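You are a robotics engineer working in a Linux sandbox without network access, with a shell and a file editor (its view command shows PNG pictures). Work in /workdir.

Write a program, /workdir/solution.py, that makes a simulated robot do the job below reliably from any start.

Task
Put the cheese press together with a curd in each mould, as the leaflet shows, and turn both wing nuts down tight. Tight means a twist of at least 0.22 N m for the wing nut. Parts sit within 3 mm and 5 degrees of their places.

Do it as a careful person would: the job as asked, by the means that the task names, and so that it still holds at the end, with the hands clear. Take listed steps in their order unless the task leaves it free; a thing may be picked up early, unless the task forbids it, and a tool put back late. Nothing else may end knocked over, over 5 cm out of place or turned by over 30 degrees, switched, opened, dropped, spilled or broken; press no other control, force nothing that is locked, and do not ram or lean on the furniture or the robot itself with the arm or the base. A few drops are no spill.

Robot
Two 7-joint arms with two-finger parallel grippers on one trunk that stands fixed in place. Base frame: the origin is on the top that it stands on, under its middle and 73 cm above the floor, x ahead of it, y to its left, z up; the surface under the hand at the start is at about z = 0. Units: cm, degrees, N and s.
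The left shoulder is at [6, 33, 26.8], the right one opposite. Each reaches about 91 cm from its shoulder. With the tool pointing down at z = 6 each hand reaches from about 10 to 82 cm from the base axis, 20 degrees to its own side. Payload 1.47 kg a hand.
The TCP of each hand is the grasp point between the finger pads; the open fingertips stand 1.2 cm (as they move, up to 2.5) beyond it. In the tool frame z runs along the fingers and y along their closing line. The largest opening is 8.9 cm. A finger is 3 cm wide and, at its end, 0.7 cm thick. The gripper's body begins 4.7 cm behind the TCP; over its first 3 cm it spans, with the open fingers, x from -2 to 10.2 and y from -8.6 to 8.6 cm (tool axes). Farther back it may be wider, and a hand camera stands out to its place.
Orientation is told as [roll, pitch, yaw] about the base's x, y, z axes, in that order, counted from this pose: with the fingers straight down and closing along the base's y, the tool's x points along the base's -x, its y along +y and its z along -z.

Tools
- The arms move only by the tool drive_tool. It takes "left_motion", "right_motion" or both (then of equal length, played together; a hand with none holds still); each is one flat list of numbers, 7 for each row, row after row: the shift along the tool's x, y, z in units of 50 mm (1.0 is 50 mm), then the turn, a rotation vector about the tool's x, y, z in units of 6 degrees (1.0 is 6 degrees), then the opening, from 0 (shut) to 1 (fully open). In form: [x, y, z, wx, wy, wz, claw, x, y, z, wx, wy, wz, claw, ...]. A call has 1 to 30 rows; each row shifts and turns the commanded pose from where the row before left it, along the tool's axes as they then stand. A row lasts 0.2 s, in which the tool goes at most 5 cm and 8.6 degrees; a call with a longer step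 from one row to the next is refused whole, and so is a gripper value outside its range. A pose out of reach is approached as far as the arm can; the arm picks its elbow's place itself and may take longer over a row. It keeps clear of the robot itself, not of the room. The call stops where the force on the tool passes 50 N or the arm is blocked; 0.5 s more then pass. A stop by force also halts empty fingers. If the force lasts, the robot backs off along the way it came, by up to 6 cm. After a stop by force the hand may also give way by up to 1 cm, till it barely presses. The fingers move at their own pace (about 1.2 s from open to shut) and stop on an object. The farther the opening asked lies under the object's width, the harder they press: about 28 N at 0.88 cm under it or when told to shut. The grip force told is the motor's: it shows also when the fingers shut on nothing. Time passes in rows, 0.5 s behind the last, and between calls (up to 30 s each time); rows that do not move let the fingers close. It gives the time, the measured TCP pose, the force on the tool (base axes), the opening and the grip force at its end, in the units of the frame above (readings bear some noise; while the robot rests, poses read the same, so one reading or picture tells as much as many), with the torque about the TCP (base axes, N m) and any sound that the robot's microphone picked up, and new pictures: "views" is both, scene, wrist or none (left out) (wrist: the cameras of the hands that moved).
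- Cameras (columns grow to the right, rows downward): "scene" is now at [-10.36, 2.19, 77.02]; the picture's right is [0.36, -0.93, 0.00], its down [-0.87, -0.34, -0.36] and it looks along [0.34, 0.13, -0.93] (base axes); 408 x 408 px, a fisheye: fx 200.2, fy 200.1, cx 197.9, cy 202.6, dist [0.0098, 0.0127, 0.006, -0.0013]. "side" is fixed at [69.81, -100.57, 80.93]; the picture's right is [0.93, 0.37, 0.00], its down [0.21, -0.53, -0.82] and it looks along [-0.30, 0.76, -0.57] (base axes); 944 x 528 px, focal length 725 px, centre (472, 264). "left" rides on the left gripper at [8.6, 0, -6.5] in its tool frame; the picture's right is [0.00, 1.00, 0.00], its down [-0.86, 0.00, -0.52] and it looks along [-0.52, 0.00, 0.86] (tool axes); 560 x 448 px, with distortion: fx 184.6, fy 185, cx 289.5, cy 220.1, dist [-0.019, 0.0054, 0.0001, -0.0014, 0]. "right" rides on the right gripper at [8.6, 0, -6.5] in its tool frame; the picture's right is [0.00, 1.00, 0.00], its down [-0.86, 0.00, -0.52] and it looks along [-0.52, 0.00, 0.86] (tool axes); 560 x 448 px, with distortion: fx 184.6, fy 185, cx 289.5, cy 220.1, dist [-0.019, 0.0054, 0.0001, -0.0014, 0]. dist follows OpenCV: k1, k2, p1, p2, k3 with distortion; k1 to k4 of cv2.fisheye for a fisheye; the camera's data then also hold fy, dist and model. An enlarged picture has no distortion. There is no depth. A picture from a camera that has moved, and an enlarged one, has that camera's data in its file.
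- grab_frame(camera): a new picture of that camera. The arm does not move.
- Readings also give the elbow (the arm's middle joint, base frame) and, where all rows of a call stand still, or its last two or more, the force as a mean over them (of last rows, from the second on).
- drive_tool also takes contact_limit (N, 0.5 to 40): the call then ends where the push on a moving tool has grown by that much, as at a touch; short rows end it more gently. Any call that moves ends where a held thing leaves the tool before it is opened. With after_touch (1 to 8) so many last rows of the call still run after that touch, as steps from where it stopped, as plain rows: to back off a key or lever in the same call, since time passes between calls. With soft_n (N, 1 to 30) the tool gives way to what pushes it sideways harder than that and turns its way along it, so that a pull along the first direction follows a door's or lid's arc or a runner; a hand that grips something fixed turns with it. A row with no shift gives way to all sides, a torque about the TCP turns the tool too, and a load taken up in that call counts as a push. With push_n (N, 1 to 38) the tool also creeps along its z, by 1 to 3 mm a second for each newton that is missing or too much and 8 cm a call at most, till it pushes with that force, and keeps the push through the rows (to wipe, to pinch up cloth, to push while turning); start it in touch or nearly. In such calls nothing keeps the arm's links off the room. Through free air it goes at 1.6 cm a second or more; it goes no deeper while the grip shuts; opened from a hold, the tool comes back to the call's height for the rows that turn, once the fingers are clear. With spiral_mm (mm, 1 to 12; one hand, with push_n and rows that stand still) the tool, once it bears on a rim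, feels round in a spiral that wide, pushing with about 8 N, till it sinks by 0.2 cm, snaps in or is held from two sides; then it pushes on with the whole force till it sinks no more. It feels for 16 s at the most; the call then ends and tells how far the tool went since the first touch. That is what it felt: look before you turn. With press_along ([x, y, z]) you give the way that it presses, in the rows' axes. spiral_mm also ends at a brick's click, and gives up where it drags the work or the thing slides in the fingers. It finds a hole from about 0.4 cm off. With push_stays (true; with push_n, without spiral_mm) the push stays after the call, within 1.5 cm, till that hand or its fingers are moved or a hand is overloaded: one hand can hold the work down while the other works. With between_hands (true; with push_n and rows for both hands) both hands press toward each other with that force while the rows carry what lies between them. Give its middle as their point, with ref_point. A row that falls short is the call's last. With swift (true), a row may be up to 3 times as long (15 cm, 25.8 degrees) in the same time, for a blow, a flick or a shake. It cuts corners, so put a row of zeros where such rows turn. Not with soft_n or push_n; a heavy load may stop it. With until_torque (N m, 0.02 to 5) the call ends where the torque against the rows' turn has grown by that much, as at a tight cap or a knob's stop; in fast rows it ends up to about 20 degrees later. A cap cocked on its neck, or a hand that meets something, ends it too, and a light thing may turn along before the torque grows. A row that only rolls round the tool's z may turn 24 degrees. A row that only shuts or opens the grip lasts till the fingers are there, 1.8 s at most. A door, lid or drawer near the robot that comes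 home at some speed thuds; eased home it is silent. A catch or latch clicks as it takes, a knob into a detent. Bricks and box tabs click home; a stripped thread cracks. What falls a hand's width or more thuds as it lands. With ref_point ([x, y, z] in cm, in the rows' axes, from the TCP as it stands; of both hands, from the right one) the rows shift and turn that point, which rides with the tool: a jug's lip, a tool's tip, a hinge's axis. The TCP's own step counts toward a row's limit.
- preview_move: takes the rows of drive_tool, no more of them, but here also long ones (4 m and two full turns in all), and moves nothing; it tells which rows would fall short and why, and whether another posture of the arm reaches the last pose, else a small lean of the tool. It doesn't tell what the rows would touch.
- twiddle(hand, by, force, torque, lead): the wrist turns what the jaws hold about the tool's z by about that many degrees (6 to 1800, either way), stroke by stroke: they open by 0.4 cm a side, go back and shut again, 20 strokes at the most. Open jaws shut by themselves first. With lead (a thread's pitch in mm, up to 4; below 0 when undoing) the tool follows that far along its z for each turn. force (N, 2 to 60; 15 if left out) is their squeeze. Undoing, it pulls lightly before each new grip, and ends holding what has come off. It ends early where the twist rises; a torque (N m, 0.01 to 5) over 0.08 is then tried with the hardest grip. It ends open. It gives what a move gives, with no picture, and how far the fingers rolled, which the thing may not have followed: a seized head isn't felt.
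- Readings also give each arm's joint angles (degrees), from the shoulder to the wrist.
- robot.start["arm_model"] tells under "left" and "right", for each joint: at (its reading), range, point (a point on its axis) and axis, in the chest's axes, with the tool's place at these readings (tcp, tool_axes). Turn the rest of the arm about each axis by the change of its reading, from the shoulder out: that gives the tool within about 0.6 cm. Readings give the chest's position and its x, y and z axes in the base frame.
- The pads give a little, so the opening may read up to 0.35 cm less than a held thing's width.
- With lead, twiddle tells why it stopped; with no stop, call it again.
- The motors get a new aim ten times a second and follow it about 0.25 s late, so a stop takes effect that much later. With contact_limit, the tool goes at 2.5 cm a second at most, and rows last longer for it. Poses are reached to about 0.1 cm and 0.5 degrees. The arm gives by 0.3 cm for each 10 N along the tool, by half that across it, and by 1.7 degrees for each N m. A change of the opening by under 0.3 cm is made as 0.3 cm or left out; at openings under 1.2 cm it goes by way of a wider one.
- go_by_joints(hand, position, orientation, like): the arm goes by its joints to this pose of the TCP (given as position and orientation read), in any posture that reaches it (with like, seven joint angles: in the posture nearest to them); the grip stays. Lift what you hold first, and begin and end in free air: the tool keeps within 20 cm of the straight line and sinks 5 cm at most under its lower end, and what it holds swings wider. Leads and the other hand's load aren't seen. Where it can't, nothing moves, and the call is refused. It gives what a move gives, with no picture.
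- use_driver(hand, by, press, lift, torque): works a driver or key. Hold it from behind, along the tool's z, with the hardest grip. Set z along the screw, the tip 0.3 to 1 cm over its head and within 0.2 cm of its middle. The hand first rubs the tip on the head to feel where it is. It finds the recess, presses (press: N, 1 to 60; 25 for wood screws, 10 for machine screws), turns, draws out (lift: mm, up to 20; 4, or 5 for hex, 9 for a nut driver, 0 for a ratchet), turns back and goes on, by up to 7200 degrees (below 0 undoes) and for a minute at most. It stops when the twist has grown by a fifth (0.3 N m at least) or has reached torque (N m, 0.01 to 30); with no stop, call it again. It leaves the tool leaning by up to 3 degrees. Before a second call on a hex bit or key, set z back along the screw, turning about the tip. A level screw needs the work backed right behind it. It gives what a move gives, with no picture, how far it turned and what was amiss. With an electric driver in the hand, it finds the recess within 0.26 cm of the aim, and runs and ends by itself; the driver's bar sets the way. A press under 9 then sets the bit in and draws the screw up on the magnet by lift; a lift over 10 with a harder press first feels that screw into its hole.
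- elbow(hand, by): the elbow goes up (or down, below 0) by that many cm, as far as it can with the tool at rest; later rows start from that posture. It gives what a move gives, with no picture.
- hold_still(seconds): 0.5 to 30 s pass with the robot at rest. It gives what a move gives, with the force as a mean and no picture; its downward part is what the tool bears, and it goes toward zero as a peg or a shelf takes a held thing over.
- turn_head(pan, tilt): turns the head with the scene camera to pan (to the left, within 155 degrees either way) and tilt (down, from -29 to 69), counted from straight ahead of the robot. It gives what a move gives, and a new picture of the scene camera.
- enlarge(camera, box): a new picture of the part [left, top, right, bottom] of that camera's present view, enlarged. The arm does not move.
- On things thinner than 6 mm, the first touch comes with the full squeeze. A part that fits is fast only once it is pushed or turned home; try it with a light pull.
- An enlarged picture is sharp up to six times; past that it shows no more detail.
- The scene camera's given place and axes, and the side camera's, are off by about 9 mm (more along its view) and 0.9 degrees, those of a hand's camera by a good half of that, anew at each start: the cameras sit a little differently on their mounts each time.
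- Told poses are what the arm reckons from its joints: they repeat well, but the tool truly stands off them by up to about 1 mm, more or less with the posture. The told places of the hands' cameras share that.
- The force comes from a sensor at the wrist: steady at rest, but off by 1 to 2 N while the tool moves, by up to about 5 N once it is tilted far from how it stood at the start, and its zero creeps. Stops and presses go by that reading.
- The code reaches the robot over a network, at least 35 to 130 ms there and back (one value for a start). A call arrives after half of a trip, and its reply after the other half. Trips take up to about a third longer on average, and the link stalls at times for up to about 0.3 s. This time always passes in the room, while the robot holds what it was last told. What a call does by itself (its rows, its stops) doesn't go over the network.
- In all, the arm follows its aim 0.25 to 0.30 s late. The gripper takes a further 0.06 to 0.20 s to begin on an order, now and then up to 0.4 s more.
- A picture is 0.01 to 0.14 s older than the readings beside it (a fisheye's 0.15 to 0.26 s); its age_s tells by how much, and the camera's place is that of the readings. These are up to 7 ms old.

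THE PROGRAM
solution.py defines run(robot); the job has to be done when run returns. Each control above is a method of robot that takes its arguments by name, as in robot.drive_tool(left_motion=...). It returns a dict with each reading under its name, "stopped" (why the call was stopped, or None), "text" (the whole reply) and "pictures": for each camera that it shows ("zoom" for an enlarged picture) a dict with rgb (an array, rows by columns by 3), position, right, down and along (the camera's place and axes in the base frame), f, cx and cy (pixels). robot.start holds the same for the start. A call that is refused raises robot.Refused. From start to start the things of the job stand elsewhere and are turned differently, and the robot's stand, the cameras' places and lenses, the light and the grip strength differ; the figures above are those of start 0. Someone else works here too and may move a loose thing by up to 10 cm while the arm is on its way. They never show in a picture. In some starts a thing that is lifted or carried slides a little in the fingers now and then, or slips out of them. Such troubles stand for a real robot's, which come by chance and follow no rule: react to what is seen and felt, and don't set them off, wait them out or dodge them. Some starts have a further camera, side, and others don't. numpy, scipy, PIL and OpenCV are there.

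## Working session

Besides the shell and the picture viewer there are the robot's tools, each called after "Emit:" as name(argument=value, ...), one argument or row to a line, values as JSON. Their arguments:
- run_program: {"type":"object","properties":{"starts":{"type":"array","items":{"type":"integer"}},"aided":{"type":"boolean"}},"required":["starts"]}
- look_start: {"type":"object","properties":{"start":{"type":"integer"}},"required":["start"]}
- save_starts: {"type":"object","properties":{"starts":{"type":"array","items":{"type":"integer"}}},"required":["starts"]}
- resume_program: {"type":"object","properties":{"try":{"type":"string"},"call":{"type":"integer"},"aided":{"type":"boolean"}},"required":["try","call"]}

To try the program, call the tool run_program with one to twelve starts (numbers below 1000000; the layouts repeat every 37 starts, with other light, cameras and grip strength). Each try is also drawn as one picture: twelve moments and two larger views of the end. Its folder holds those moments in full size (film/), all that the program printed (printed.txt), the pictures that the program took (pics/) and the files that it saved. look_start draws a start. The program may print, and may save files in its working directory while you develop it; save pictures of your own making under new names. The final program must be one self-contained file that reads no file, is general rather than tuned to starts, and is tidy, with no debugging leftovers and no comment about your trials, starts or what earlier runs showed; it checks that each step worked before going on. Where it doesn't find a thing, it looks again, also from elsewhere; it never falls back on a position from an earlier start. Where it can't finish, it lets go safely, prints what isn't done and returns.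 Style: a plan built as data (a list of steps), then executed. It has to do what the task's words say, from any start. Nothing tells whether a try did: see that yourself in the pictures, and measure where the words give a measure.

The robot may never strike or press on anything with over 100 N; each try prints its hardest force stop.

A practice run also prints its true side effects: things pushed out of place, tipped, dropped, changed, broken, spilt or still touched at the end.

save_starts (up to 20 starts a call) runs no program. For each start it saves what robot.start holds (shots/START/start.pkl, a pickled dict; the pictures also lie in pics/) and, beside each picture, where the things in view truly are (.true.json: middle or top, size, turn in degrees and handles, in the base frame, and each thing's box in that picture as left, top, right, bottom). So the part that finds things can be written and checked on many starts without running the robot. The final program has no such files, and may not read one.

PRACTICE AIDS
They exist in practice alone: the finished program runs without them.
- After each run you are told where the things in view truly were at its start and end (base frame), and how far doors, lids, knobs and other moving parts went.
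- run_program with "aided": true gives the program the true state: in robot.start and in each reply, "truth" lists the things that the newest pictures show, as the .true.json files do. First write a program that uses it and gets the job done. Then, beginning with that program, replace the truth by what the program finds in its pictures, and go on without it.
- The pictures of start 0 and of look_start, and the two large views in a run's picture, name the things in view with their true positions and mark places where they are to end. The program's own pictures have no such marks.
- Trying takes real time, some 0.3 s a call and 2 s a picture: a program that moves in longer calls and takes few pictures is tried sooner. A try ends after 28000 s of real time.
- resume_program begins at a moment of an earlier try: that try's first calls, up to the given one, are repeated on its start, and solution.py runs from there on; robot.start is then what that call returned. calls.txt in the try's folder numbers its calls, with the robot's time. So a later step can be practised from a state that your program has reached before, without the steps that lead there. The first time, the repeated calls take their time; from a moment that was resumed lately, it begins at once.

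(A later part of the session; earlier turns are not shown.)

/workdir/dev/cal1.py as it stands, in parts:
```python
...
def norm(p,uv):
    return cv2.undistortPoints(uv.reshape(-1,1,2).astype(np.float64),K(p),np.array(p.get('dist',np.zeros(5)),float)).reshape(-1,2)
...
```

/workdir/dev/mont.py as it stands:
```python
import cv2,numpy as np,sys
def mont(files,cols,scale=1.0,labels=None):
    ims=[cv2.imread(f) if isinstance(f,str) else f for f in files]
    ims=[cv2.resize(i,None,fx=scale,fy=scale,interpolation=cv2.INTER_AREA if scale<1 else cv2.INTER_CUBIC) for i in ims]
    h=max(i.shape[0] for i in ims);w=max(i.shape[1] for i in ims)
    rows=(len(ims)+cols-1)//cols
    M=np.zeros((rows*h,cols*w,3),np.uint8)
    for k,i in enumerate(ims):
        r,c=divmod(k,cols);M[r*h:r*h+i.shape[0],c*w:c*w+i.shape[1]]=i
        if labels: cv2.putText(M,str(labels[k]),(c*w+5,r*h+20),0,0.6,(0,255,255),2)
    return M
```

```bash
cd /workdir; python3 - <<'E'
import pickle,numpy as np
from scipy.spatial.transform import Rotation as Ro
np.set_printoptions(precision=3,suppress=True,linewidth=150)
for f in ('004','005'):
  L=pickle.load(open(f'runs/{f}_start0/log.pkl','rb'))
  for l in L:
    if l['tag'][0] in 'vo':
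        p=l['pic'];R=Ro.from_euler('xyz',l['ori'],degrees=True).as_matrix()@np.diag([-1,1,-1])
        print(l['hand'],l['tag'],l['pos'],l['ori'],R.T@(p['position']-l['pos']),R.T@p['along'],R.T@p['right'])
E
```

```text
right v0 [37.98, -22.04, 26.0] [0.0, 15.2, 0.2] [ 8.584  0.023 -6.497] [-0.517 -0.     0.856] [-0.  1.  0.]
right v1 [30.02, -25.95, 23.96] [0.1, 14.8, -45.1] [ 8.631  0.084 -6.48 ] [-0.518 -0.001  0.855] [0.001 1.    0.002]
right v2 [33.97, -25.95, 24.02] [0.1, 15.1, -90.1] [ 8.647  0.09  -6.481] [-0.517 -0.001  0.856] [-0.     1.     0.001]
right v3 [33.98, -22.02, 26.0] [0.0, 14.8, -135.0] [ 8.711  0.078 -6.48 ] [-0.517  0.     0.856] [0.001 1.    0.   ]
right v4 [29.95, -26.06, 25.96] [-0.1, 14.9, 179.8] [ 8.725 -0.045 -6.464] [-0.517  0.001  0.856] [ 0.002  1.    -0.001]
right v5 [34.12, -27.95, 24.02] [-0.1, 14.9, 135.3] [ 8.66  -0.096 -6.502] [-0.517  0.002  0.856] [ 0.001  1.    -0.002]
right v6 [33.95, -23.97, 24.01] [-0.4, 15.2, 90.1] [ 8.576 -0.044 -6.468] [-0.517  0.002  0.856] [ 0.001  1.    -0.001]
right v7 [33.98, -24.01, 22.0] [15.1, 29.8, 179.8] [ 8.704 -0.027 -6.446] [-0.518  0.     0.855] [0.001 1.    0.001]
right v8 [34.01, -24.03, 21.98] [-14.8, 0.2, -90.0] [ 8.682  0.02  -6.501] [-0.518  0.001  0.855] [ 0.001  1.    -0.   ]
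right v9 [33.98, -10.0, 24.0] [-0.1, 29.9, -90.0] [ 8.691  0.059 -6.469] [-0.518 -0.001  0.856] [0.001 1.    0.002]
right v10 [34.94, 4.04, 26.0] [-0.2, 15.1, -90.0] [ 8.654  0.097 -6.469] [-0.517 -0.001  0.856] [0.    1.    0.001]
right v11 [35.07, 3.95, 25.97] [0.2, 14.8, 0.1] [ 8.552  0.024 -6.491] [-0.517 -0.     0.856] [0. 1. 0.]
left v0 [38.04, 29.99, 21.99] [-0.1, 15.0, 0.1] [ 8.719  0.06  -6.536] [-0.516 -0.001  0.856] [-0.     1.     0.001]
left v1 [35.94, 33.96, 22.05] [0.0, 15.0, 44.6] [ 8.65   0.109 -6.544] [-0.517  0.     0.856] [ 0.  1. -0.]
left v2 [35.95, 34.06, 21.95] [0.2, 15.0, 90.4] [ 8.576  0.049 -6.543] [-0.517  0.001  0.856] [ 0.001  1.    -0.001]
left v3 [36.02, 34.0, 22.07] [-0.3, 14.8, 134.7] [ 8.578  0.03  -6.556] [-0.516  0.001  0.856] [ 0.001  1.    -0.001]
left v4 [32.01, 33.97, 21.98] [0.0, 15.1, -179.9] [ 8.554 -0.069 -6.558] [-0.517  0.002  0.856] [ 0.001  1.    -0.002]
left v5 [36.02, 30.01, 21.98] [0.1, 14.8, -134.8] [ 8.658 -0.121 -6.525] [-0.519  0.     0.855] [ 0.  1. -0.]
left v6 [36.02, 30.0, 22.01] [-0.1, 15.1, -90.1] [ 8.715 -0.083 -6.504] [-0.518 -0.     0.856] [0. 1. 0.]
left v7 [36.01, 30.03, 22.02] [15.2, 30.3, 180.0] [ 8.593 -0.055 -6.586] [-0.518  0.001  0.856] [ 0.001  1.    -0.   ]
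left v8 [36.02, 29.99, 22.0] [-14.8, 0.0, 90.0] [ 8.58   0.056 -6.562] [-0.517  0.001  0.856] [ 0.001  1.    -0.001]
left v9 [34.97, 4.01, 26.02] [-0.1, 15.1, 90.2] [ 8.597  0.062 -6.567] [-0.517  0.001  0.856] [ 0.  1. -0.]
left v10 [35.02, 4.0, 26.01] [-0.2, 15.1, 0.0] [ 8.689  0.047 -6.522] [-0.516 -0.     0.857] [0.001 1.    0.001]
right op [36.08, -21.97, 21.94] [-0.2, 15.1, -89.9] [ 8.698  0.079 -6.478] [-0.518 -0.001  0.855] [0.001 1.    0.001]
right op [36.08, -21.97, 22.05] [-0.2, 15.1, -89.9] [ 8.678  0.089 -6.442] [-0.518 -0.001  0.856] [0.    1.    0.001]
right op [36.08, -21.97, 22.04] [-0.2, 15.1, -89.9] [ 8.68   0.089 -6.452] [-0.518 -0.001  0.856] [0.001 1.    0.001]
right op [36.08, -21.97, 22.04] [-0.2, 15.1, -89.9] [ 8.68   0.089 -6.452] [-0.518 -0.001  0.856] [0.001 1.    0.001]
right op [36.08, -21.97, 22.05] [-0.2, 15.1, -89.9] [ 8.678  0.089 -6.442] [-0.518 -0.001  0.856] [0.001 1.    0.001]
right op [36.08, -21.97, 22.05] [-0.2, 15.1, -89.9] [ 8.678  0.089 -6.442] [-0.518 -0.001  0.856] [0.001 1.    0.001]
```

```bash
cd /workdir; cat > dev/explib.py <<'E'
import numpy as np, pickle, time, os, sys
from scipy.spatial.transform import Rotation as Ro
np.set_printoptions(precision=3,suppress=True,linewidth=150)
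R0=np.diag([-1.,1,-1])
SH={'left':np.array([6,33.]),'right':np.array([6,-33.])}
def rot(v): return Ro.from_rotvec(v,degrees=True).as_matrix()
def ori(r,p,y): return Ro.from_euler('xyz',[r,p,y],degrees=True).as_matrix()@R0
def wrap(a): return (a+180)%360-180
def az(h,p): return np.degrees(np.arctan2(p[1]-SH[h][1],p[0]-SH[h][0]))
def split(h,p,R):
    z=-R[:,2];ax=np.cross([0,0,1],z);n=np.linalg.norm(ax)
    sw=ax/n*np.degrees(np.arctan2(n,z[2])) if n>1e-9 else np.zeros(3)
    Q=rot(-sw)@R@R0
    return sw,wrap(np.degrees(np.arctan2(Q[1,0],Q[0,0]))-az(h,p)-180)
def join(h,p,sw,psi): return rot(sw)@rot([0,0,psi+az(h,p)+180])@R0
MOUNT=np.array([8.6,0,-6.5])
def look(target,dist,yaw,down,off=10):
    """camera at dist from target, looking down by `down` degrees; yaw of the tool; target `off` degrees above the optical axis"""
    R=ori(0,31.1-(90-down)-off,yaw)
    d=rot([0,0,yaw])@np.array([np.cos(np.radians(down)),0,-np.sin(np.radians(down))])
    return np.array(target,float)-d*dist-R@MOUNT,R
class B:
    def __init__(s,robot): s.r=robot; s.last=robot.start; s.log=[]; s.t0=time.time()
    def pose(s,h): return np.array(s.last[h+'_position']),ori(*s.last[h+'_orientation'])
    def rows(s,h,way,op=1.0,step=4.0):
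        p0,Ra=s.pose(h);rows=[]
        for p,R in way:
            p=np.array(p,float)
            s0,y0=split(h,p0,Ra);s1,y1=split(h,p,R)
            ang=np.hypot(np.linalg.norm(s1-s0),abs(y1-y0+az(h,p)-az(h,p0)))
            n=int(max(1,np.ceil(np.linalg.norm(p-p0)/step),np.ceil(ang/7)))
            while True:
                pc,Rc=p0,Ra;rr=[]
                for t in np.arange(1,n+1)/n:
                    q=p0+(p-p0)*t;Q=join(h,q,s0+(s1-s0)*t,y0+(y1-y0)*t)
                    rr.append(list(Rc.T@(q-pc)/5)+list(Ro.from_matrix(Rc.T@Q).as_rotvec(degrees=True)/6)+[op]);pc,Rc=q,Q
                if max(np.linalg.norm(r[3:6]) for r in rr)<8.4/6: break
                n+=1
            rows+=rr;p0,Ra=p,R
        return rows
    def move(s,h,p,R,op=1.0,step=4.0,quiet=False,**kw):
        while True:
            rows=s.rows(h,[(p,R)],op,step)
            s.last=s.r.drive_tool(**{h+'_motion':[float(x) for r in rows[:30] for x in r]},**kw)
            if len(rows)<=30 or s.last['stopped']: break
        q,Q=s.pose(h)
        if not quiet: print(h,np.round(p,2),'err',(q-p).round(2),Ro.from_matrix(Q@R.T).as_rotvec(degrees=True).round(2),s.last[h+'_joint angles'],s.last['stopped'],round(time.time()-s.t0,1),s.last['clock'])
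    def shot(s,h,tag,box=None):
        r=s.r.grab_frame(camera=h) if box is None else s.r.enlarge(camera=h,box=[float(b) for b in box])
        pic=r['pictures'][h if box is None else 'zoom']
        s.log.append(dict(hand=h,tag=tag,pic=pic,box=box,state={k:v for k,v in s.last.items() if k!='pictures'}))
        return pic
    def zoom(s,h,tag,target,size):
        p,R=s.pose(h);C=p+R@MOUNT;A=R@np.array([[0,1,0],[-.856,0,-.517],[-.517,0,.856]]).T
        v=A.T@(np.array(target)-C);u=v[:2]/v[2]*184.6+[289.5,220.1];w=max(47,size/2/v[2]*184.6)
        u=np.clip(u,[w,w*.8],[560-w,448-w*.8])
        return s.shot(h,tag,[u[0]-w,u[1]-w*.8,u[0]+w,u[1]+w*.8])
    def save(s): pickle.dump(s.log,open('log.pkl','wb'))
E
cat > dev/e1.py <<'E'
def run(robot):
    b=B(robot)
    b.move('left',[30,45,30],ori(0,0,90))
    b.move('right',[35,-5,30],ori(0,0,-90))
    # small steps
    for st in (0.03,0.05,0.1,0.2):
        out=[]
        for k in range(4):
            p=b.pose('right')[0]
            b.last=robot.drive_tool(right_motion=[st/5*(1 if k<3 else -1),0,0,0,0,0,1])
            out.append((b.pose('right')[0]-p).round(2).tolist()+b.last['right_orientation'])
        print(st,out)
    for st in (0.1,0.2,0.4):
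        out=[]
        for k in range(4):
            p=b.pose('right')[0]
            b.last=robot.drive_tool(right_motion=[0,0,0,0,0,st/6*(1 if k<3 else -1),1])
            out.append((b.pose('right')[0]-p).round(2).tolist()+b.last['right_orientation'])
        print('rot',st,out)
    for k in range(8):
        b.move('right',[35,-5,29-k*.5],ori(0,0,-90),step=0.25)
    for k in range(6):
        b.last=robot.drive_tool(right_motion=[0,0,-0.05,0,0,0,1]*2)
        print(b.last['right_position'],b.last['right_orientation'])
    # reach near the shoulder
    b.move('right',[30,-22,25],ori(0,0,-160))
    for xy in ((15,-24),(14,-21),(17,-26),(18,-35),(20,-40),(12,-19),(9,-20),(10,-23),(15,-47),(21,-32)):
        for tilt in (0,20):
            out=''
            for psi in (-135,-90,-45,0,45,90,135):
                a=np.radians(az('right',xy));sw=np.array([-np.sin(a),np.cos(a),0])*tilt
                R=join('right',xy,sw,psi)
                rows=b.rows('right',[([*xy,20],R),([*xy,6],R)],step=6)
                if len(rows)>30: out+=' ?';continue
                r=robot.preview_move(right_motion=[float(x) for r in rows for x in r])
                t=r['text']
                out+=' %d:%s'%(psi,'ok' if 'fall short' not in t else 'NO')
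                if psi in(0,) : t0=t
            print(xy,tilt,out,t0[:230])
    b.save()
E
cat dev/explib.py dev/e1.py > solution.py
```

```text
(no output)
```

Emit:
run_program(
  starts=[0],
)

```text
start 0: the program ran to its end; ended at 53 s after 179 calls; force stops 0; side effects: none; picture: runs/006_start0/film.png
truly, at the start (base frame, cm): blue whey pan middle [26.0, 34.5, 2.0], turned -90.0 degrees; mould holder middle [38.8, 34.5, 2.7], turned -90.0 degrees; cheese mould middle [15.6, -9.0, 3.3], turned 92.0 degrees; curd round middle [31.7, -17.9, 3.1], turned 167.0 degrees; wooden plunger middle [39.7, -20.2, 4.6], turned -93.0 degrees; cheese mould middle [24.3, -23.2, 4.3], turned -91.0 degrees; curd round middle [33.2, -26.5, 3.1], turned -90.0 degrees; wooden plunger middle [41.5, -26.5, 4.6], turned -90.0 degrees; cheese mould middle [20.6, -35.1, 4.3], turned -96.0 degrees; curd round middle [33.2, -35.0, 3.1], turned -90.0 degrees; wooden plunger middle [53.9, -33.9, 4.1], turned 77.0 degrees; pale guide bar middle [23.5, 4.0, 1.7], turned -90.0 degrees; dark press bar middle [48.6, -3.7, 1.9], turned 82.0 degrees; red spacer middle [50.4, 33.4, 5.0], turned -134.0 degrees; thick washer middle [48.0, 43.0, 2.1], turned -90.0 degrees; red spacer middle [48.0, 25.5, 5.0], turned -90.0 degrees
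truly, at the end (base frame, cm): blue whey pan middle [26.0, 34.5, 2.0], turned -90.0 degrees; mould holder middle [38.8, 34.5, 2.7], turned -90.0 degrees; cheese mould middle [15.6, -9.0, 3.3], turned 92.0 degrees; curd round middle [31.7, -17.9, 3.1], turned 167.0 degrees; wooden plunger middle [39.7, -20.2, 4.6], turned -93.0 degrees; cheese mould middle [24.3, -23.2, 4.3], turned -91.0 degrees; curd round middle [33.2, -26.5, 3.1], turned -90.0 degrees; wooden plunger middle [41.5, -26.5, 4.6], turned -90.0 degrees; cheese mould middle [20.6, -35.1, 4.3], turned -96.0 degrees; curd round middle [33.2, -35.0, 3.1], turned -90.0 degrees; wooden plunger middle [53.9, -33.9, 4.1], turned 77.0 degrees; pale guide bar middle [23.5, 4.0, 1.7], turned -90.0 degrees; dark press bar middle [48.6, -3.7, 1.9], turned 82.0 degrees; red spacer middle [50.4, 33.4, 5.0], turned -134.0 degrees; thick washer middle [48.0, 43.0, 2.1], turned -90.0 degrees; red spacer middle [48.0, 25.5, 5.0], turned -90.0 degrees
ok -45:ok 0:ok 45:ok 90:ok 135:ok every row is in reach
(17, -26) 0  -135:NO -90:NO -45:NO 0:NO 45:NO 90:NO 135:NO right hand would fall short: row 6 (row 6: joint 2, 4 at its end (1 is at the shoulder); short by 4.8 cm and 0.0 degrees; another posture of the arm reaches the last pose)
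(17, -26) 20  -135:ok -90:NO -45:ok 0:ok 45:ok 90:NO 135:ok every row is in reach
(18, -35) 0  -135:NO -90:NO -45:NO 0:NO 45:NO 90:NO 135:NO right hand would fall short: row 8, 9, 10 (row 8: the arm would meet the robot's body; short by 4.4 cm and 0.0 degrees; no clear posture reaches the last pose from here; it does with the tool turned by [-9.0, 12.0, 0.0] degrees ab
(18, -35) 20  -135:NO -90:NO -45:NO 0:ok 45:NO 90:NO 135:NO every row is in reach
(20, -40) 0  -135:NO -90:NO -45:NO 0:NO 45:NO 90:NO 135:NO right hand would fall short: row 12 (row 12: joint 2, 4 at its end (1 is at the shoulder); short by 1.2 cm and 0.0 degrees; another posture of the arm reaches the last pose)
(20, -40) 20  -135:ok -90:ok -45:ok 0:ok 45:ok 90:ok 135:ok every row is in reach
(12, -19) 0  -135:NO -90:NO -45:NO 0:NO 45:NO 90:NO 135:NO right hand would fall short: row 12 (row 12: joint 2, 4 at its end (1 is at the shoulder); short by 2.1 cm and 0.0 degrees; another posture of the arm reaches the last pose)
(12, -19) 20  -135:ok -90:ok -45:ok 0:ok 45:ok 90:ok 135:ok every row is in reach
(9, -20) 0  -135:NO -90:NO -45:NO 0:NO 45:NO 90:NO ? right hand would fall short: row 14 (row 14: joint 2, 4 at its end (1 is at the shoulder); short by 4.6 cm and 0.0 degrees; another posture of the arm reaches the last pose)
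(9, -20) 20  -135:ok -90:ok -45:ok 0:ok 45:ok 90:ok ? every row is in reach
(10, -23) 0  -135:NO -90:NO -45:NO 0:NO 45:NO 90:NO ? right hand would fall short: row 11, 12, 13, 14, 15 (row 11: the arm would meet the robot's body; short by 1.1 cm and 4.0 degrees; no clear posture reaches the last pose from here; it does with the tool turned by [-14.0, -6.0, 0.0
(10, -23) 20  -135:NO -90:NO -45:NO 0:ok 45:NO 90:NO ? every row is in reach
(15, -47) 0  ? -90:NO -45:ok 0:ok 45:ok 90:ok 135:NO every row is in reach
(15, -47) 20  ? -90:ok -45:ok 0:ok 45:ok 90:ok 135:ok every row is in reach
(21, -32) 0  -135:NO -90:NO -45:NO 0:NO 45:NO 90:NO 135:NO right hand would fall short: row 6 (row 6: joint 2, 4 at its end (1 is at the shoulder); short by 2.3 cm and 0.0 degrees; another posture of the arm reaches the last pose)
(21, -32) 20  -135:ok -90:ok -45:ok 0:ok 45:ok 90:ok 135:ok every row is in reach
```

```bash
cd /workdir; head -24 runs/006_start0/printed.txt
```

```text
left [30 45 30] err [ 0.01  0.06 -0.03] [ 0.1 -0.1  0.2] [22.9, -53.0, -32.0, 139.1, -25.1, 89.4, -87.3] None 2.2 3.2
right [35 -5 30] err [-0.04  0.01  0.07] [-0.3  0.  -0.2] [51.8, -14.7, -6.8, 120.1, -2.0, 74.7, -43.9] None 4.3 6.4
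0.03 [[-0.01, -0.01, -0.01, 0.0, -0.3, -90.1], [0.01, 0.01, 0.01, 0.0, -0.3, -90.0], [0.03, 0.12, -0.03, 0.0, -0.3, -90.0], [-0.03, -0.11, 0.04, 0.1, -0.2, -90.1]]
0.05 [[0.02, 0.09, -0.06, 0.0, -0.3, -90.0], [0.01, -0.01, 0.01, 0.0, -0.3, -90.0], [-0.07, 0.15, 0.02, 0.0, -0.3, -90.0], [0.01, -0.01, 0.0, 0.0, -0.3, -90.0]]
0.1 [[-0.01, 0.0, 0.0, 0.0, -0.3, -90.0], [-0.02, 0.09, 0.0, 0.0, -0.3, -90.0], [0.09, 0.12, -0.01, 0.0, -0.3, -90.0], [0.06, -0.11, 0.0, 0.0, -0.3, -90.1]]
0.2 [[-0.11, 0.18, -0.03, 0.0, -0.3, -90.0], [0.03, 0.26, 0.03, 0.0, -0.2, -90.0], [0.01, 0.23, -0.04, 0.0, -0.3, -90.0], [-0.01, -0.26, 0.01, 0.0, -0.2, -90.1]]
rot 0.1 [[-0.01, 0.02, 0.01, 0.0, -0.2, -90.0], [0.0, -0.01, 0.0, 0.0, -0.3, -90.0], [0.0, 0.01, 0.0, 0.0, -0.3, -90.0], [0.0, -0.01, 0.0, 0.0, -0.3, -90.0]]
rot 0.2 [[0.01, 0.0, 0.0, 0.0, -0.3, -90.6], [0.0, 0.0, 0.0, 0.0, -0.3, -90.5], [-0.01, 0.0, 0.0, 0.0, -0.3, -90.5], [0.01, 0.0, 0.0, 0.0, -0.3, -90.5]]
rot 0.4 [[-0.01, 0.0, 0.0, 0.0, -0.3, -91.1], [0.01, 0.0, 0.0, 0.0, -0.3, -91.5], [-0.01, 0.0, -0.01, 0.0, -0.3, -91.5], [0.0, 0.0, 0.0, 0.0, -0.3, -91.5]]
right [35. -5. 29.] err [-0.01 -0.06  0.  ] [ 0.2  0.2 -0.1] [51.5, -14.7, -6.9, 121.9, -1.5, 72.7, -44.6] None 21.7 30.1
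right [35.  -5.  28.5] err [ 0.07  0.06 -0.03] [ 0.  -0.2  0.4] [51.5, -14.5, -6.7, 122.7, -1.8, 71.6, -44.8] None 22.5 31.3
right [35. -5. 28.] err [-0.11  0.    0.04] [ 0.1 -0.1 -0.1] [51.4, -14.8, -6.6, 123.6, -1.8, 71.0, -44.3] None 23.3 32.3
right [35.  -5.  27.5] err [ 0.06 -0.05  0.01] [ 0.1 -0.1 -0.1] [51.3, -14.5, -6.7, 124.2, -1.8, 70.1, -44.4] None 24.2 33.4
right [35. -5. 27.] err [0.01 0.03 0.05] [-0.1  0.3 -0.1] [51.3, -14.0, -6.7, 124.4, -1.6, 69.8, -44.5] None 25.3 34.6
right [35.  -5.  26.5] err [ 0.    0.05 -0.05] [ 0.1 -0.2 -0.1] [51.3, -14.2, -6.6, 125.7, -1.8, 68.3, -44.4] None 26.2 35.8
right [35. -5. 26.] err [ 0.05 -0.09  0.03] [ 0.1 -0.1 -0.1] [51.2, -14.1, -6.6, 126.3, -1.8, 67.6, -44.5] None 26.9 36.8
right [35.  -5.  25.5] err [-0.06 -0.01 -0.04] [-0.1  0.3  0.4] [51.2, -13.6, -6.7, 126.6, -1.5, 67.2, -45.0] None 27.8 38.0
[34.95, -4.97, 25.96] [-0.3, -0.1, -89.6]
[34.94, -5.03, 26.5] [-0.3, -0.1, -89.6]
[34.97, -4.95, 27.01] [-0.3, -0.1, -89.6]
[34.96, -4.99, 27.44] [-0.3, -0.1, -89.6]
[34.96, -5.01, 28.0] [-0.3, -0.1, -89.6]
[34.98, -4.99, 28.47] [-0.3, -0.1, -89.6]
right [ 30 -22  25] err [-0.09  0.06  0.04] [ 0.2  -0.25 -0.2 ] [32.1, -43.9, -5.8, 149.6, -4.1, 74.0, 9.3] None 34.3 46.6
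```

```bash
cd /workdir; cat > dev/e2.py <<'E'
def run(robot):
    b=B(robot)
    b.move('left',[30,45,30],ori(0,0,90))
    b.move('right',[35,-5,30],ori(0,10,-60))
    rng=np.random.default_rng(0)
    b.shot('right','q',[200,100,300,180])
    for k in range(24):
        row=np.r_[rng.normal(0,0.08,3)/5*(k<8 or k>=16),rng.normal(0,0.3,3)/6*(k>=8),1]
        b.last=robot.drive_tool(right_motion=[float(x) for x in row]+[0,0,0,0,0,0,1.])
        b.shot('right','q',[200,100,300,180]); b.log[-1]['row']=row
    for l in b.log: l['pic']={k:v for k,v in l['pic'].items() if k!='rgb'}
    def views(h,tag,t,size,specs):
        for d,yaw,down in specs:
            p,R=look(t,d,yaw,down)
            if p[2]<22: b.move(h,[*b.pose(h)[0][:2],max(b.pose(h)[0][2],23)],b.pose(h)[1],quiet=True); b.move(h,[p[0],p[1],23],R,quiet=True)
            b.move(h,p,R)
            b.last=robot.hold_still(seconds=0.5)
            b.zoom(h,tag,t,size)
            b.shot(h,'w'+tag,[100,0,480,304])
    views('right','rod',(35,-10.5,16),8,[(18,-180,60),(18,-90,55),(16,-20,50)])
    b.move('right',[35,-20,26],b.pose('right')[1])
    views('right','nut',(48,-25,1.5),8,[(24,-180,85),(26,-90,60),(26,-20,55),(26,-230,60)])
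    views('right','plunger',(41.5,-26.5,4),12,[(26,-240,55),(26,-30,50)])
    views('right','curd',(33.2,-35,3),9,[(26,-180,55),(26,-290,50)])
    views('right','mould',(24.3,-23.2,4),12,[(26,-180,80),(26,-180,50),(26,-90,55)])
    views('right','guide',(23.5,-5,2),16,[(28,-180,80),(28,-180,55)])
    views('right','dark',(46.8,-16,2),12,[(28,-100,80),(28,-20,55)])
    # gripper seen from the left hand
    b.move('right',[38,-8,30],ori(0,0,-10))
    p,R=look((38,-8,38),36,-90,15,off=5);b.move('left',p,R)
    for yaw,op in ((0,1),(0,.5),(0,0),(-90,0),(-180,0),(-180,1),(-270,1)):
        b.move('right',[38,-8,30],ori(0,0,yaw),op=op); b.last=robot.drive_tool(right_motion=[0,0,0,0,0,0,op])
        b.zoom('left','grip',(38,-8,38),34)
    b.move('right',[30,-35,30],ori(0,0,-180))
    views('left','rod',(35,18.5,16),8,[(18,180,60),(18,270,55)])
    b.move('left',[35,30,26],b.pose('left')[1])
    views('left','washer',(48,40,2),11,[(24,180,85),(26,270,45),(26,20,50)])
    views('left','spacer',(48,28,5),13,[(26,240,75),(28,20,50)])
    views('left','holder',(38.8,34.5,2),28,[(28,180,80),(28,270,50)])
    views('left','pan',(26,34.5,2),28,[(28,180,80),(28,270,50)])
    b.save()
E
cat dev/explib.py dev/e2.py > solution.py
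```

```text
(no output)
```

Emit:
run_program(
  starts=[0],
)

```text
start 0: the program ran to its end; ended at 255 s after 242 calls; force stops 0; side effects: none; picture: runs/007_start0/film.png
truly, at the start (base frame, cm): blue whey pan middle [26.0, 34.5, 2.0], turned -90.0 degrees; mould holder middle [38.8, 34.5, 2.7], turned -90.0 degrees; cheese mould middle [15.6, -9.0, 3.3], turned 92.0 degrees; curd round middle [31.7, -17.9, 3.1], turned 167.0 degrees; wooden plunger middle [39.7, -20.2, 4.6], turned -93.0 degrees; cheese mould middle [24.3, -23.2, 4.3], turned -91.0 degrees; curd round middle [33.2, -26.5, 3.1], turned -90.0 degrees; wooden plunger middle [41.5, -26.5, 4.6], turned -90.0 degrees; cheese mould middle [20.6, -35.1, 4.3], turned -96.0 degrees; curd round middle [33.2, -35.0, 3.1], turned -90.0 degrees; wooden plunger middle [53.9, -33.9, 4.1], turned 77.0 degrees; pale guide bar middle [23.5, 4.0, 1.7], turned -90.0 degrees; dark press bar middle [48.6, -3.7, 1.9], turned 82.0 degrees; red spacer middle [50.4, 33.4, 5.0], turned -134.0 degrees; thick washer middle [48.0, 43.0, 2.1], turned -90.0 degrees; red spacer middle [48.0, 25.5, 5.0], turned -90.0 degrees
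truly, at the end (base frame, cm): blue whey pan middle [26.0, 34.5, 2.0], turned -90.0 degrees; mould holder middle [38.8, 34.5, 2.7], turned -90.0 degrees; cheese mould middle [15.6, -9.0, 3.3], turned 92.0 degrees; curd round middle [31.7, -17.9, 3.1], turned 167.0 degrees; wooden plunger middle [39.7, -20.2, 4.6], turned -93.0 degrees; cheese mould middle [24.3, -23.2, 4.3], turned -91.0 degrees; curd round middle [33.2, -26.5, 3.1], turned -90.0 degrees; wooden plunger middle [41.5, -26.5, 4.6], turned -90.0 degrees; cheese mould middle [20.6, -35.1, 4.3], turned -96.0 degrees; curd round middle [33.2, -35.0, 3.1], turned -90.0 degrees; wooden plunger middle [53.9, -33.9, 4.1], turned 77.0 degrees; pale guide bar middle [23.5, 4.0, 1.7], turned -90.0 degrees; dark press bar middle [48.6, -3.7, 1.9], turned 82.0 degrees; red spacer middle [50.4, 33.4, 5.0], turned -134.0 degrees; thick washer middle [48.0, 43.0, 2.1], turned -90.0 degrees; red spacer middle [48.0, 25.5, 5.0], turned -90.0 degrees
 err [ 0.06 -0.02  0.08] [-0.   0.2  0.4] [42.6, -14.0, -4.2, 119.5, -0.9, 74.6, -141.6] None 143.0 152.3
right [38 -8 30] err [ 0.04 -0.02 -0.05] [0.1 0.1 0.1] [42.6, -14.1, -4.2, 119.9, -0.9, 74.2, -141.4] None 145.6 154.5
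right [38 -8 30] err [ 0.02  0.   -0.05] [-0.2  0.  -0.3] [42.6, -14.0, -4.0, 119.8, -1.2, 74.4, -140.6] None 147.8 156.6
right [38 -8 30] err [-0.04  0.07 -0.04] [0.  0.  0.1] [32.4, -14.2, 5.1, 119.9, 1.3, 74.2, -53.1] None 151.9 160.6
right [38 -8 30] err [-0.04  0.05 -0.05] [-0.1 -0.   0.2] [22.1, -14.6, 14.3, 119.9, 3.6, 74.3, 34.7] None 156.1 164.7
right [38 -8 30] err [ 0.   -0.02 -0.01] [-0.1 -0.1 -0.1] [22.0, -14.6, 14.2, 119.9, 3.6, 74.4, 34.9] None 158.2 166.8
right [38 -8 30] err [-0.01 -0.02  0.01] [ 0.   0.  -0.2] [14.0, -15.3, 21.2, 119.8, 5.7, 74.6, 123.2] None 161.5 170.8
right [ 30 -35  30] err [-0.05  0.02 -0.14] [ 0.3  0.1 -0.2] [22.7, -51.6, -17.9, 143.4, -13.6, 86.8, 12.3] None 165.0 174.8
left [34.5 18.5 26.5] err [ 0.   -0.07  0.02] [-0.4   0.2   0.26] [9.9, -24.4, 12.1, 132.6, 8.7, 79.8, 18.6] None 167.4 178.4
left [35.   18.91 26.5 ] err [ 0.04 -0.    0.02] [ 0.1  -0.1  -0.08] [-6.3, -36.7, 18.8, 142.7, 26.1, 72.0, 91.0] None 171.6 183.0
left [35 30 26] err [-0.03 -0.02  0.01] [ 0.2  -0.1  -0.18] [-12.5, -37.3, 6.4, 144.6, 18.0, 75.0, 77.1] None 175.0 186.1
left [43.63 40.   17.28] err [-0.03 -0.01 -0.06] [-0.  -0.2 -0.1] [0.4, -23.5, -12.7, 154.6, -3.1, 32.4, -9.7] None 179.4 192.1
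left [48.   47.89 17.93] err [-0.12 -0.02 -0.03] [-0.    0.27 -0.02] [-10.7, 7.5, -19.6, 116.9, 24.3, 70.8, 48.6] None 185.3 198.7
left [41.92 37.79 18.55] err [ 0.    0.03 -0.05] [-0.1   0.28  0.2 ] [17.8, -32.8, -24.7, 157.4, -29.6, 38.1, -144.0] None 195.4 210.4
left [47.43 27.02 22.74] err [ 0.06 -0.01  0.07] [-0.19 -0.12 -0.02] [-8.3, -11.7, 18.1, 129.5, -2.2, 59.3, 70.6] None 202.7 219.1
left [40.71 25.35 23.09] err [0.05 0.01 0.  ] [0.11 0.25 0.16] [27.8, -34.1, -8.8, 151.3, -22.3, 50.0, -127.4] None 209.9 227.8
left [36.47 34.5  21.54] err [ 0.07 -0.06 -0.04] [ 0.1  -0.   -0.38] [-10.6, -42.7, 7.0, 157.8, 7.1, 53.8, -9.0] None 216.8 235.8
left [38.8  42.26 20.09] err [ 0.02 -0.05 -0.07] [ 0.2   0.19 -0.16] [-31.1, -16.9, 4.7, 138.8, 19.3, 68.1, 54.3] None 222.1 241.8
left [23.67 34.5  21.54] err [ 0.11 -0.05  0.05] [-0.2   0.3   0.06] [-8.3, -82.3, 1.2, 171.1, 3.0, 80.6, -8.1] None 227.9 248.2
left [26.   42.26 20.09] err [ 0.03 -0.05  0.  ] [-0.    0.19 -0.06] [-39.3, -41.1, -0.4, 155.6, 14.4, 78.3, 45.9] None 233.2 254.2
```

```bash
cd /workdir; python3 - <<'E'
import sys,pickle;sys.path.insert(0,'dev')
from mont import *
from explib import *
L=pickle.load(open('runs/007_start0/log.pkl','rb'))
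Q=[l for l in L if l['tag']=='q']
def tp(l):
    p=l['pic'];A=np.array([p['right'],p['down'],p['along']]).T
    M=np.array([[0,1,0],[-.856,0,-.517],[-.517,0,.856]]).T
    R=A@M.T;return p['position']-R@MOUNT,R
p0,Ra=tp(Q[0]);c=np.zeros(6)
for l in Q[1:]:
    p,R=tp(l);c+=l['row'][:6]*[5,5,5,6,6,6]
    rv=Ro.from_matrix(Ra.T@R).as_rotvec(degrees=True)
    print('cmd',c.round(2),'tool',(Ra.T@(p-p0)).round(2),rv.round(2),'base',(p-p0).round(2),(Ra@rv).round(2))
S=[l for l in L if l['tag'] in('rod','nut','plunger')]
cv2.imwrite('tmp/a.png',mont([l['pic']['rgb'][...,::-1].copy() for l in S],4,0.85,[l['hand']+l['tag'] for l in S]))
E
```

```text
cmd [ 0.01 -0.01  0.05  0.    0.    0.  ] tool [-0.04 -0.06  0.01] [-0.01 -0.07 -0.2 ] base [-0.04 -0.06 -0.01] [-0.04 -0.08  0.2 ]
cmd [ 0.11  0.07 -0.01  0.    0.    0.  ] tool [ 0.07 -0.03  0.04] [-0.01 -0.09 -0.23] base [-0.06  0.05 -0.03] [-0.05 -0.08  0.22]
cmd [-0.07  0.05 -0.1   0.    0.    0.  ] tool [-0.16 -0.05 -0.15] [-0.02 -0.06 -0.2 ] base [ 0.05 -0.18  0.12] [-0.03 -0.08  0.19]
cmd [-0.04  0.13 -0.12  0.    0.    0.  ] tool [-0.06  0.05 -0.12] [-0.01 -0.08 -0.21] base [ 0.09 -0.04  0.11] [-0.05 -0.08  0.21]
cmd [ 0.03  0.14 -0.17  0.    0.    0.  ] tool [-0.04  0.04 -0.21] [-0.01 -0.06 -0.21] base [ 0.07 -0.04  0.2 ] [-0.02 -0.07  0.21]
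cmd [-0.05  0.12 -0.19  0.    0.    0.  ] tool [-0.13  0.05 -0.23] [-0.02 -0.08 -0.2 ] base [ 0.12 -0.12  0.2 ] [-0.05 -0.08  0.2 ]
cmd [-0.1   0.11 -0.12  0.    0.    0.  ] tool [-0.14  0.04 -0.12] [-0.03 -0.07 -0.22] base [ 0.12 -0.12  0.09] [-0.03 -0.1   0.21]
cmd [ 0.01  0.17 -0.1   0.    0.    0.  ] tool [-0.05  0.05 -0.1 ] [-0.01 -0.07 -0.21] base [ 0.07 -0.03  0.09] [-0.04 -0.07  0.2 ]
cmd [ 0.01  0.17 -0.1  -0.36 -0.    0.2 ] tool [-0.07  0.16 -0.1 ] [-0.51 -0.15 -0.3 ] base [0.18 0.   0.09] [ 0.15 -0.55  0.21]
cmd [ 0.01  0.17 -0.1  -0.15 -0.36 -0.  ] tool [-0.07  0.14 -0.15] [-0.29 -0.33 -0.22] base [ 0.17 -0.01  0.13] [-0.12 -0.44  0.16]
cmd [ 0.01  0.17 -0.1  -0.3  -0.26 -0.08] tool [-0.06  0.12 -0.14] [-0.27 -0.33 -0.22] base [ 0.15 -0.01  0.13] [-0.13 -0.43  0.17]
cmd [ 0.01  0.17 -0.1  -0.96 -0.24  0.13] tool [-0.05  0.11 -0.14] [-0.74 -0.43 -0.32] base [ 0.14 -0.    0.12] [ 0.02 -0.9   0.19]
cmd [ 0.01  0.17 -0.1  -1.36 -0.44  0.41] tool [-0.04  0.08 -0.14] [-1.32 -0.47  0.1 ] base [ 0.1  -0.02  0.13] [ 0.23 -1.34 -0.33]
cmd [ 0.01  0.17 -0.1  -1.55 -0.55  0.08] tool [-0.02  0.08 -0.15] [-1.83 -0.54  0.02] base [ 0.09 -0.    0.14] [ 0.43 -1.83 -0.34]
cmd [ 0.01  0.17 -0.1  -1.16 -0.78  0.59] tool [-0.03  0.11 -0.13] [-1.26 -0.97  0.1 ] base [0.12 0.01 0.13] [-0.23 -1.54 -0.31]
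cmd [ 0.01  0.17 -0.1  -1.38 -0.71  0.9 ] tool [-0.02  0.09 -0.13] [-1.34 -0.98  0.59] base [0.1  0.   0.13] [-0.25 -1.55 -0.81]
cmd [ 0.02  0.13 -0.21 -1.8  -0.55  1.19] tool [-0.03  0.08 -0.24] [-1.99 -0.54  0.99] base [ 0.1  -0.02  0.23] [ 0.42 -1.82 -1.32]
cmd [ 0.01  0.04 -0.14 -2.19 -0.77  1.38] tool [-0.02 -0.01 -0.13] [-2.   -0.53  1.  ] base [ 0.01 -0.05  0.12] [ 0.43 -1.82 -1.33]
cmd [-0.17  0.07 -0.19 -2.15 -0.79  1.44] tool [-0.22 -0.04 -0.25] [-1.98 -0.55  1.  ] base [ 0.09 -0.25  0.21] [ 0.41 -1.81 -1.33]
cmd [-0.12  0.01 -0.07 -1.94 -0.54  1.79] tool [-0.11 -0.05 -0.14] [-2.07 -0.56  1.5 ] base [ 0.03 -0.14  0.12] [ 0.39 -1.83 -1.83]
cmd [-0.05  0.08 -0.07 -2.36 -0.58  1.56] tool [-0.06 -0.01 -0.13] [-2.56 -0.64  1.41] base [ 0.03 -0.08  0.11] [ 0.57 -2.29 -1.83]
cmd [-0.17  0.1  -0.11 -2.67 -0.89  1.64] tool [-0.15  0.05 -0.13] [-2.56 -0.62  1.42] base [ 0.13 -0.13  0.1 ] [ 0.59 -2.28 -1.84]
cmd [-0.14  0.21 -0.11 -2.36 -0.47  1.98] tool [-0.18  0.16 -0.11] [-2.55 -0.62  1.4 ] base [ 0.24 -0.09  0.08] [ 0.59 -2.27 -1.82]
cmd [-0.33  0.3  -0.09 -2.23 -0.36  2.1 ] tool [-0.41  0.23 -0.17] [-2.18 -0.55  2.01] base [ 0.42 -0.26  0.1 ] [ 0.41 -1.83 -2.35]
```

View /workdir/tmp/a.png

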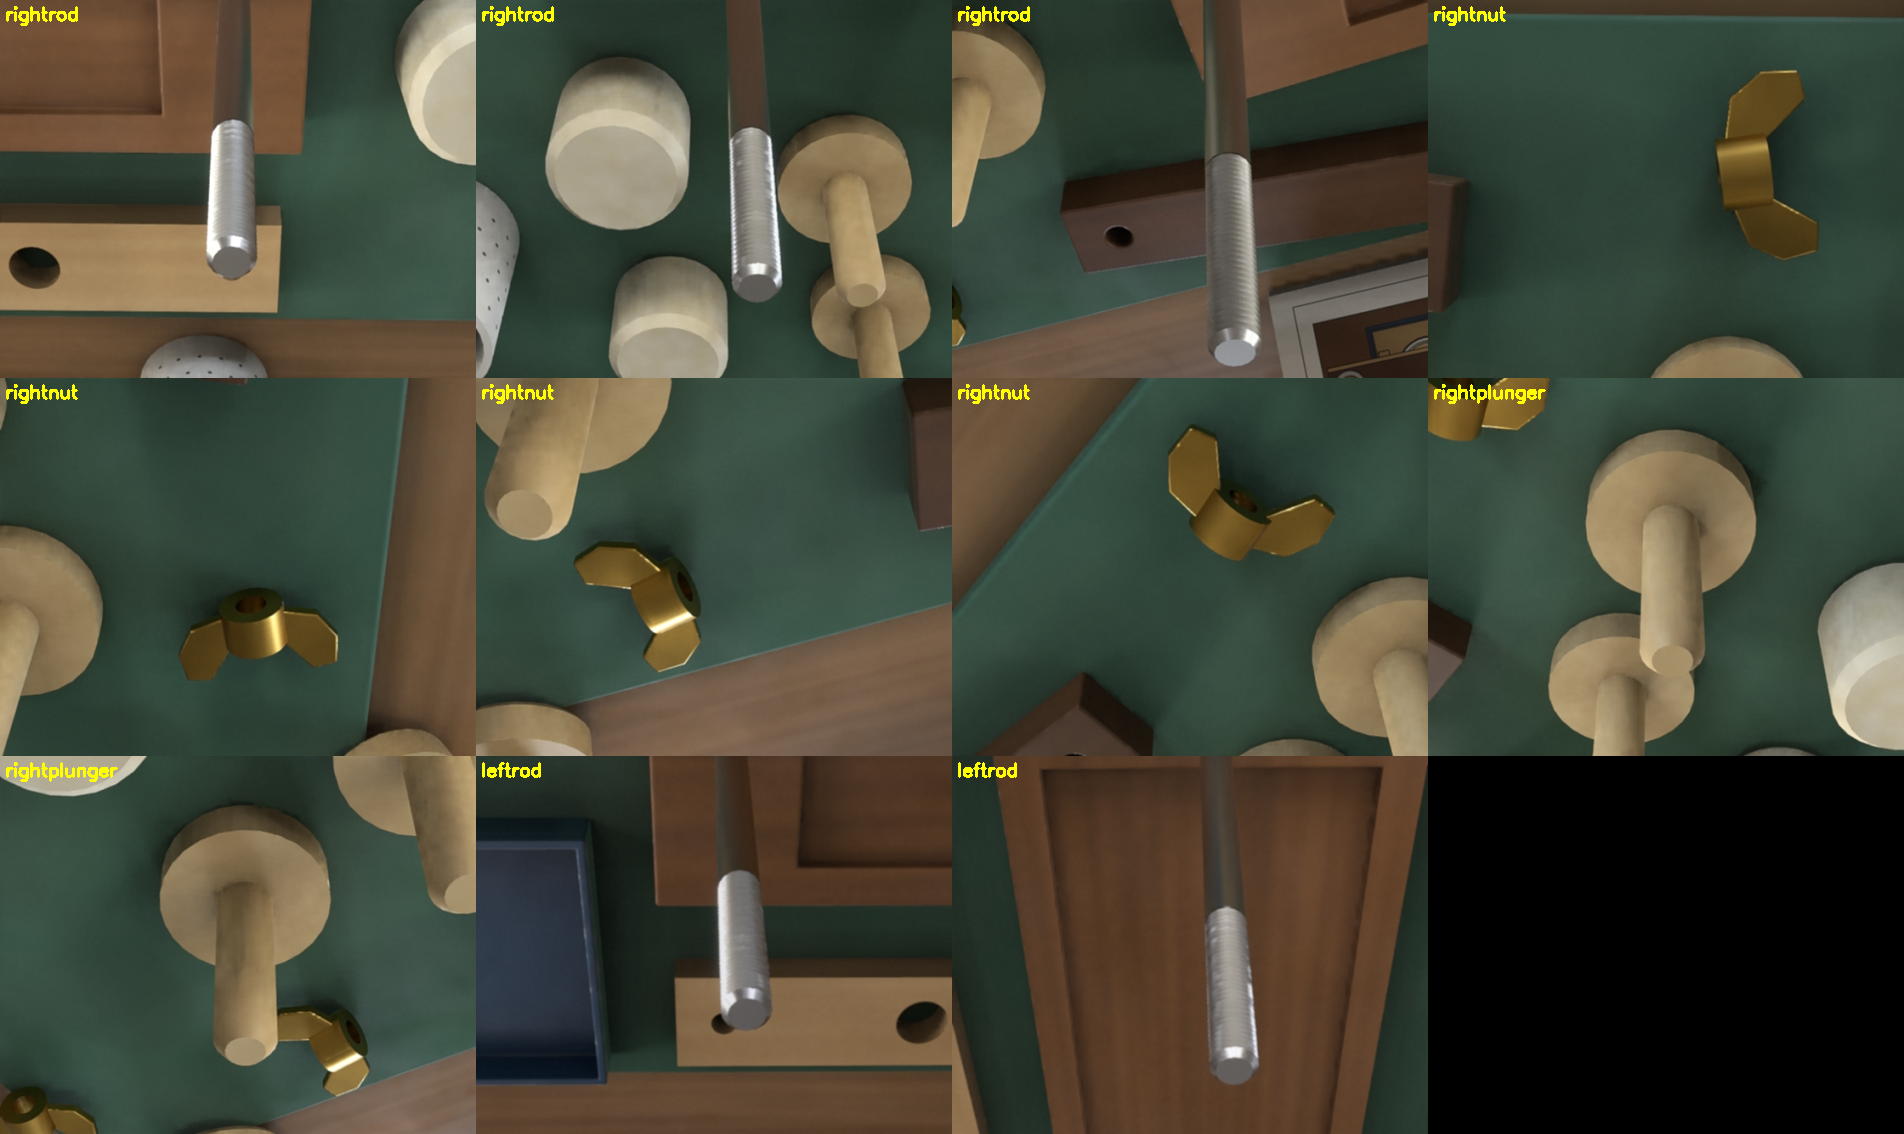

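```bash
cd /workdir
python3 - <<'E'
import sys,pickle;sys.path.insert(0,'dev')
from mont import *
L=pickle.load(open('runs/007_start0/log.pkl','rb'))
S=[l for l in L if l['tag'] in('mould','washer','spacer','holder','pan')]
cv2.imwrite('tmp/a.png',mont([l['pic']['rgb'][...,::-1].copy() for l in S],4,0.8,[l['hand']+l['tag'] for l in S]))
S=[l for l in L if l['tag'] in('grip',)]
cv2.imwrite('tmp/b.png',mont([l['pic']['rgb'][::-1,::-1,::-1].copy()[:,120:440] for l in S],7,0.85))
E
```

```text
(no output)
```

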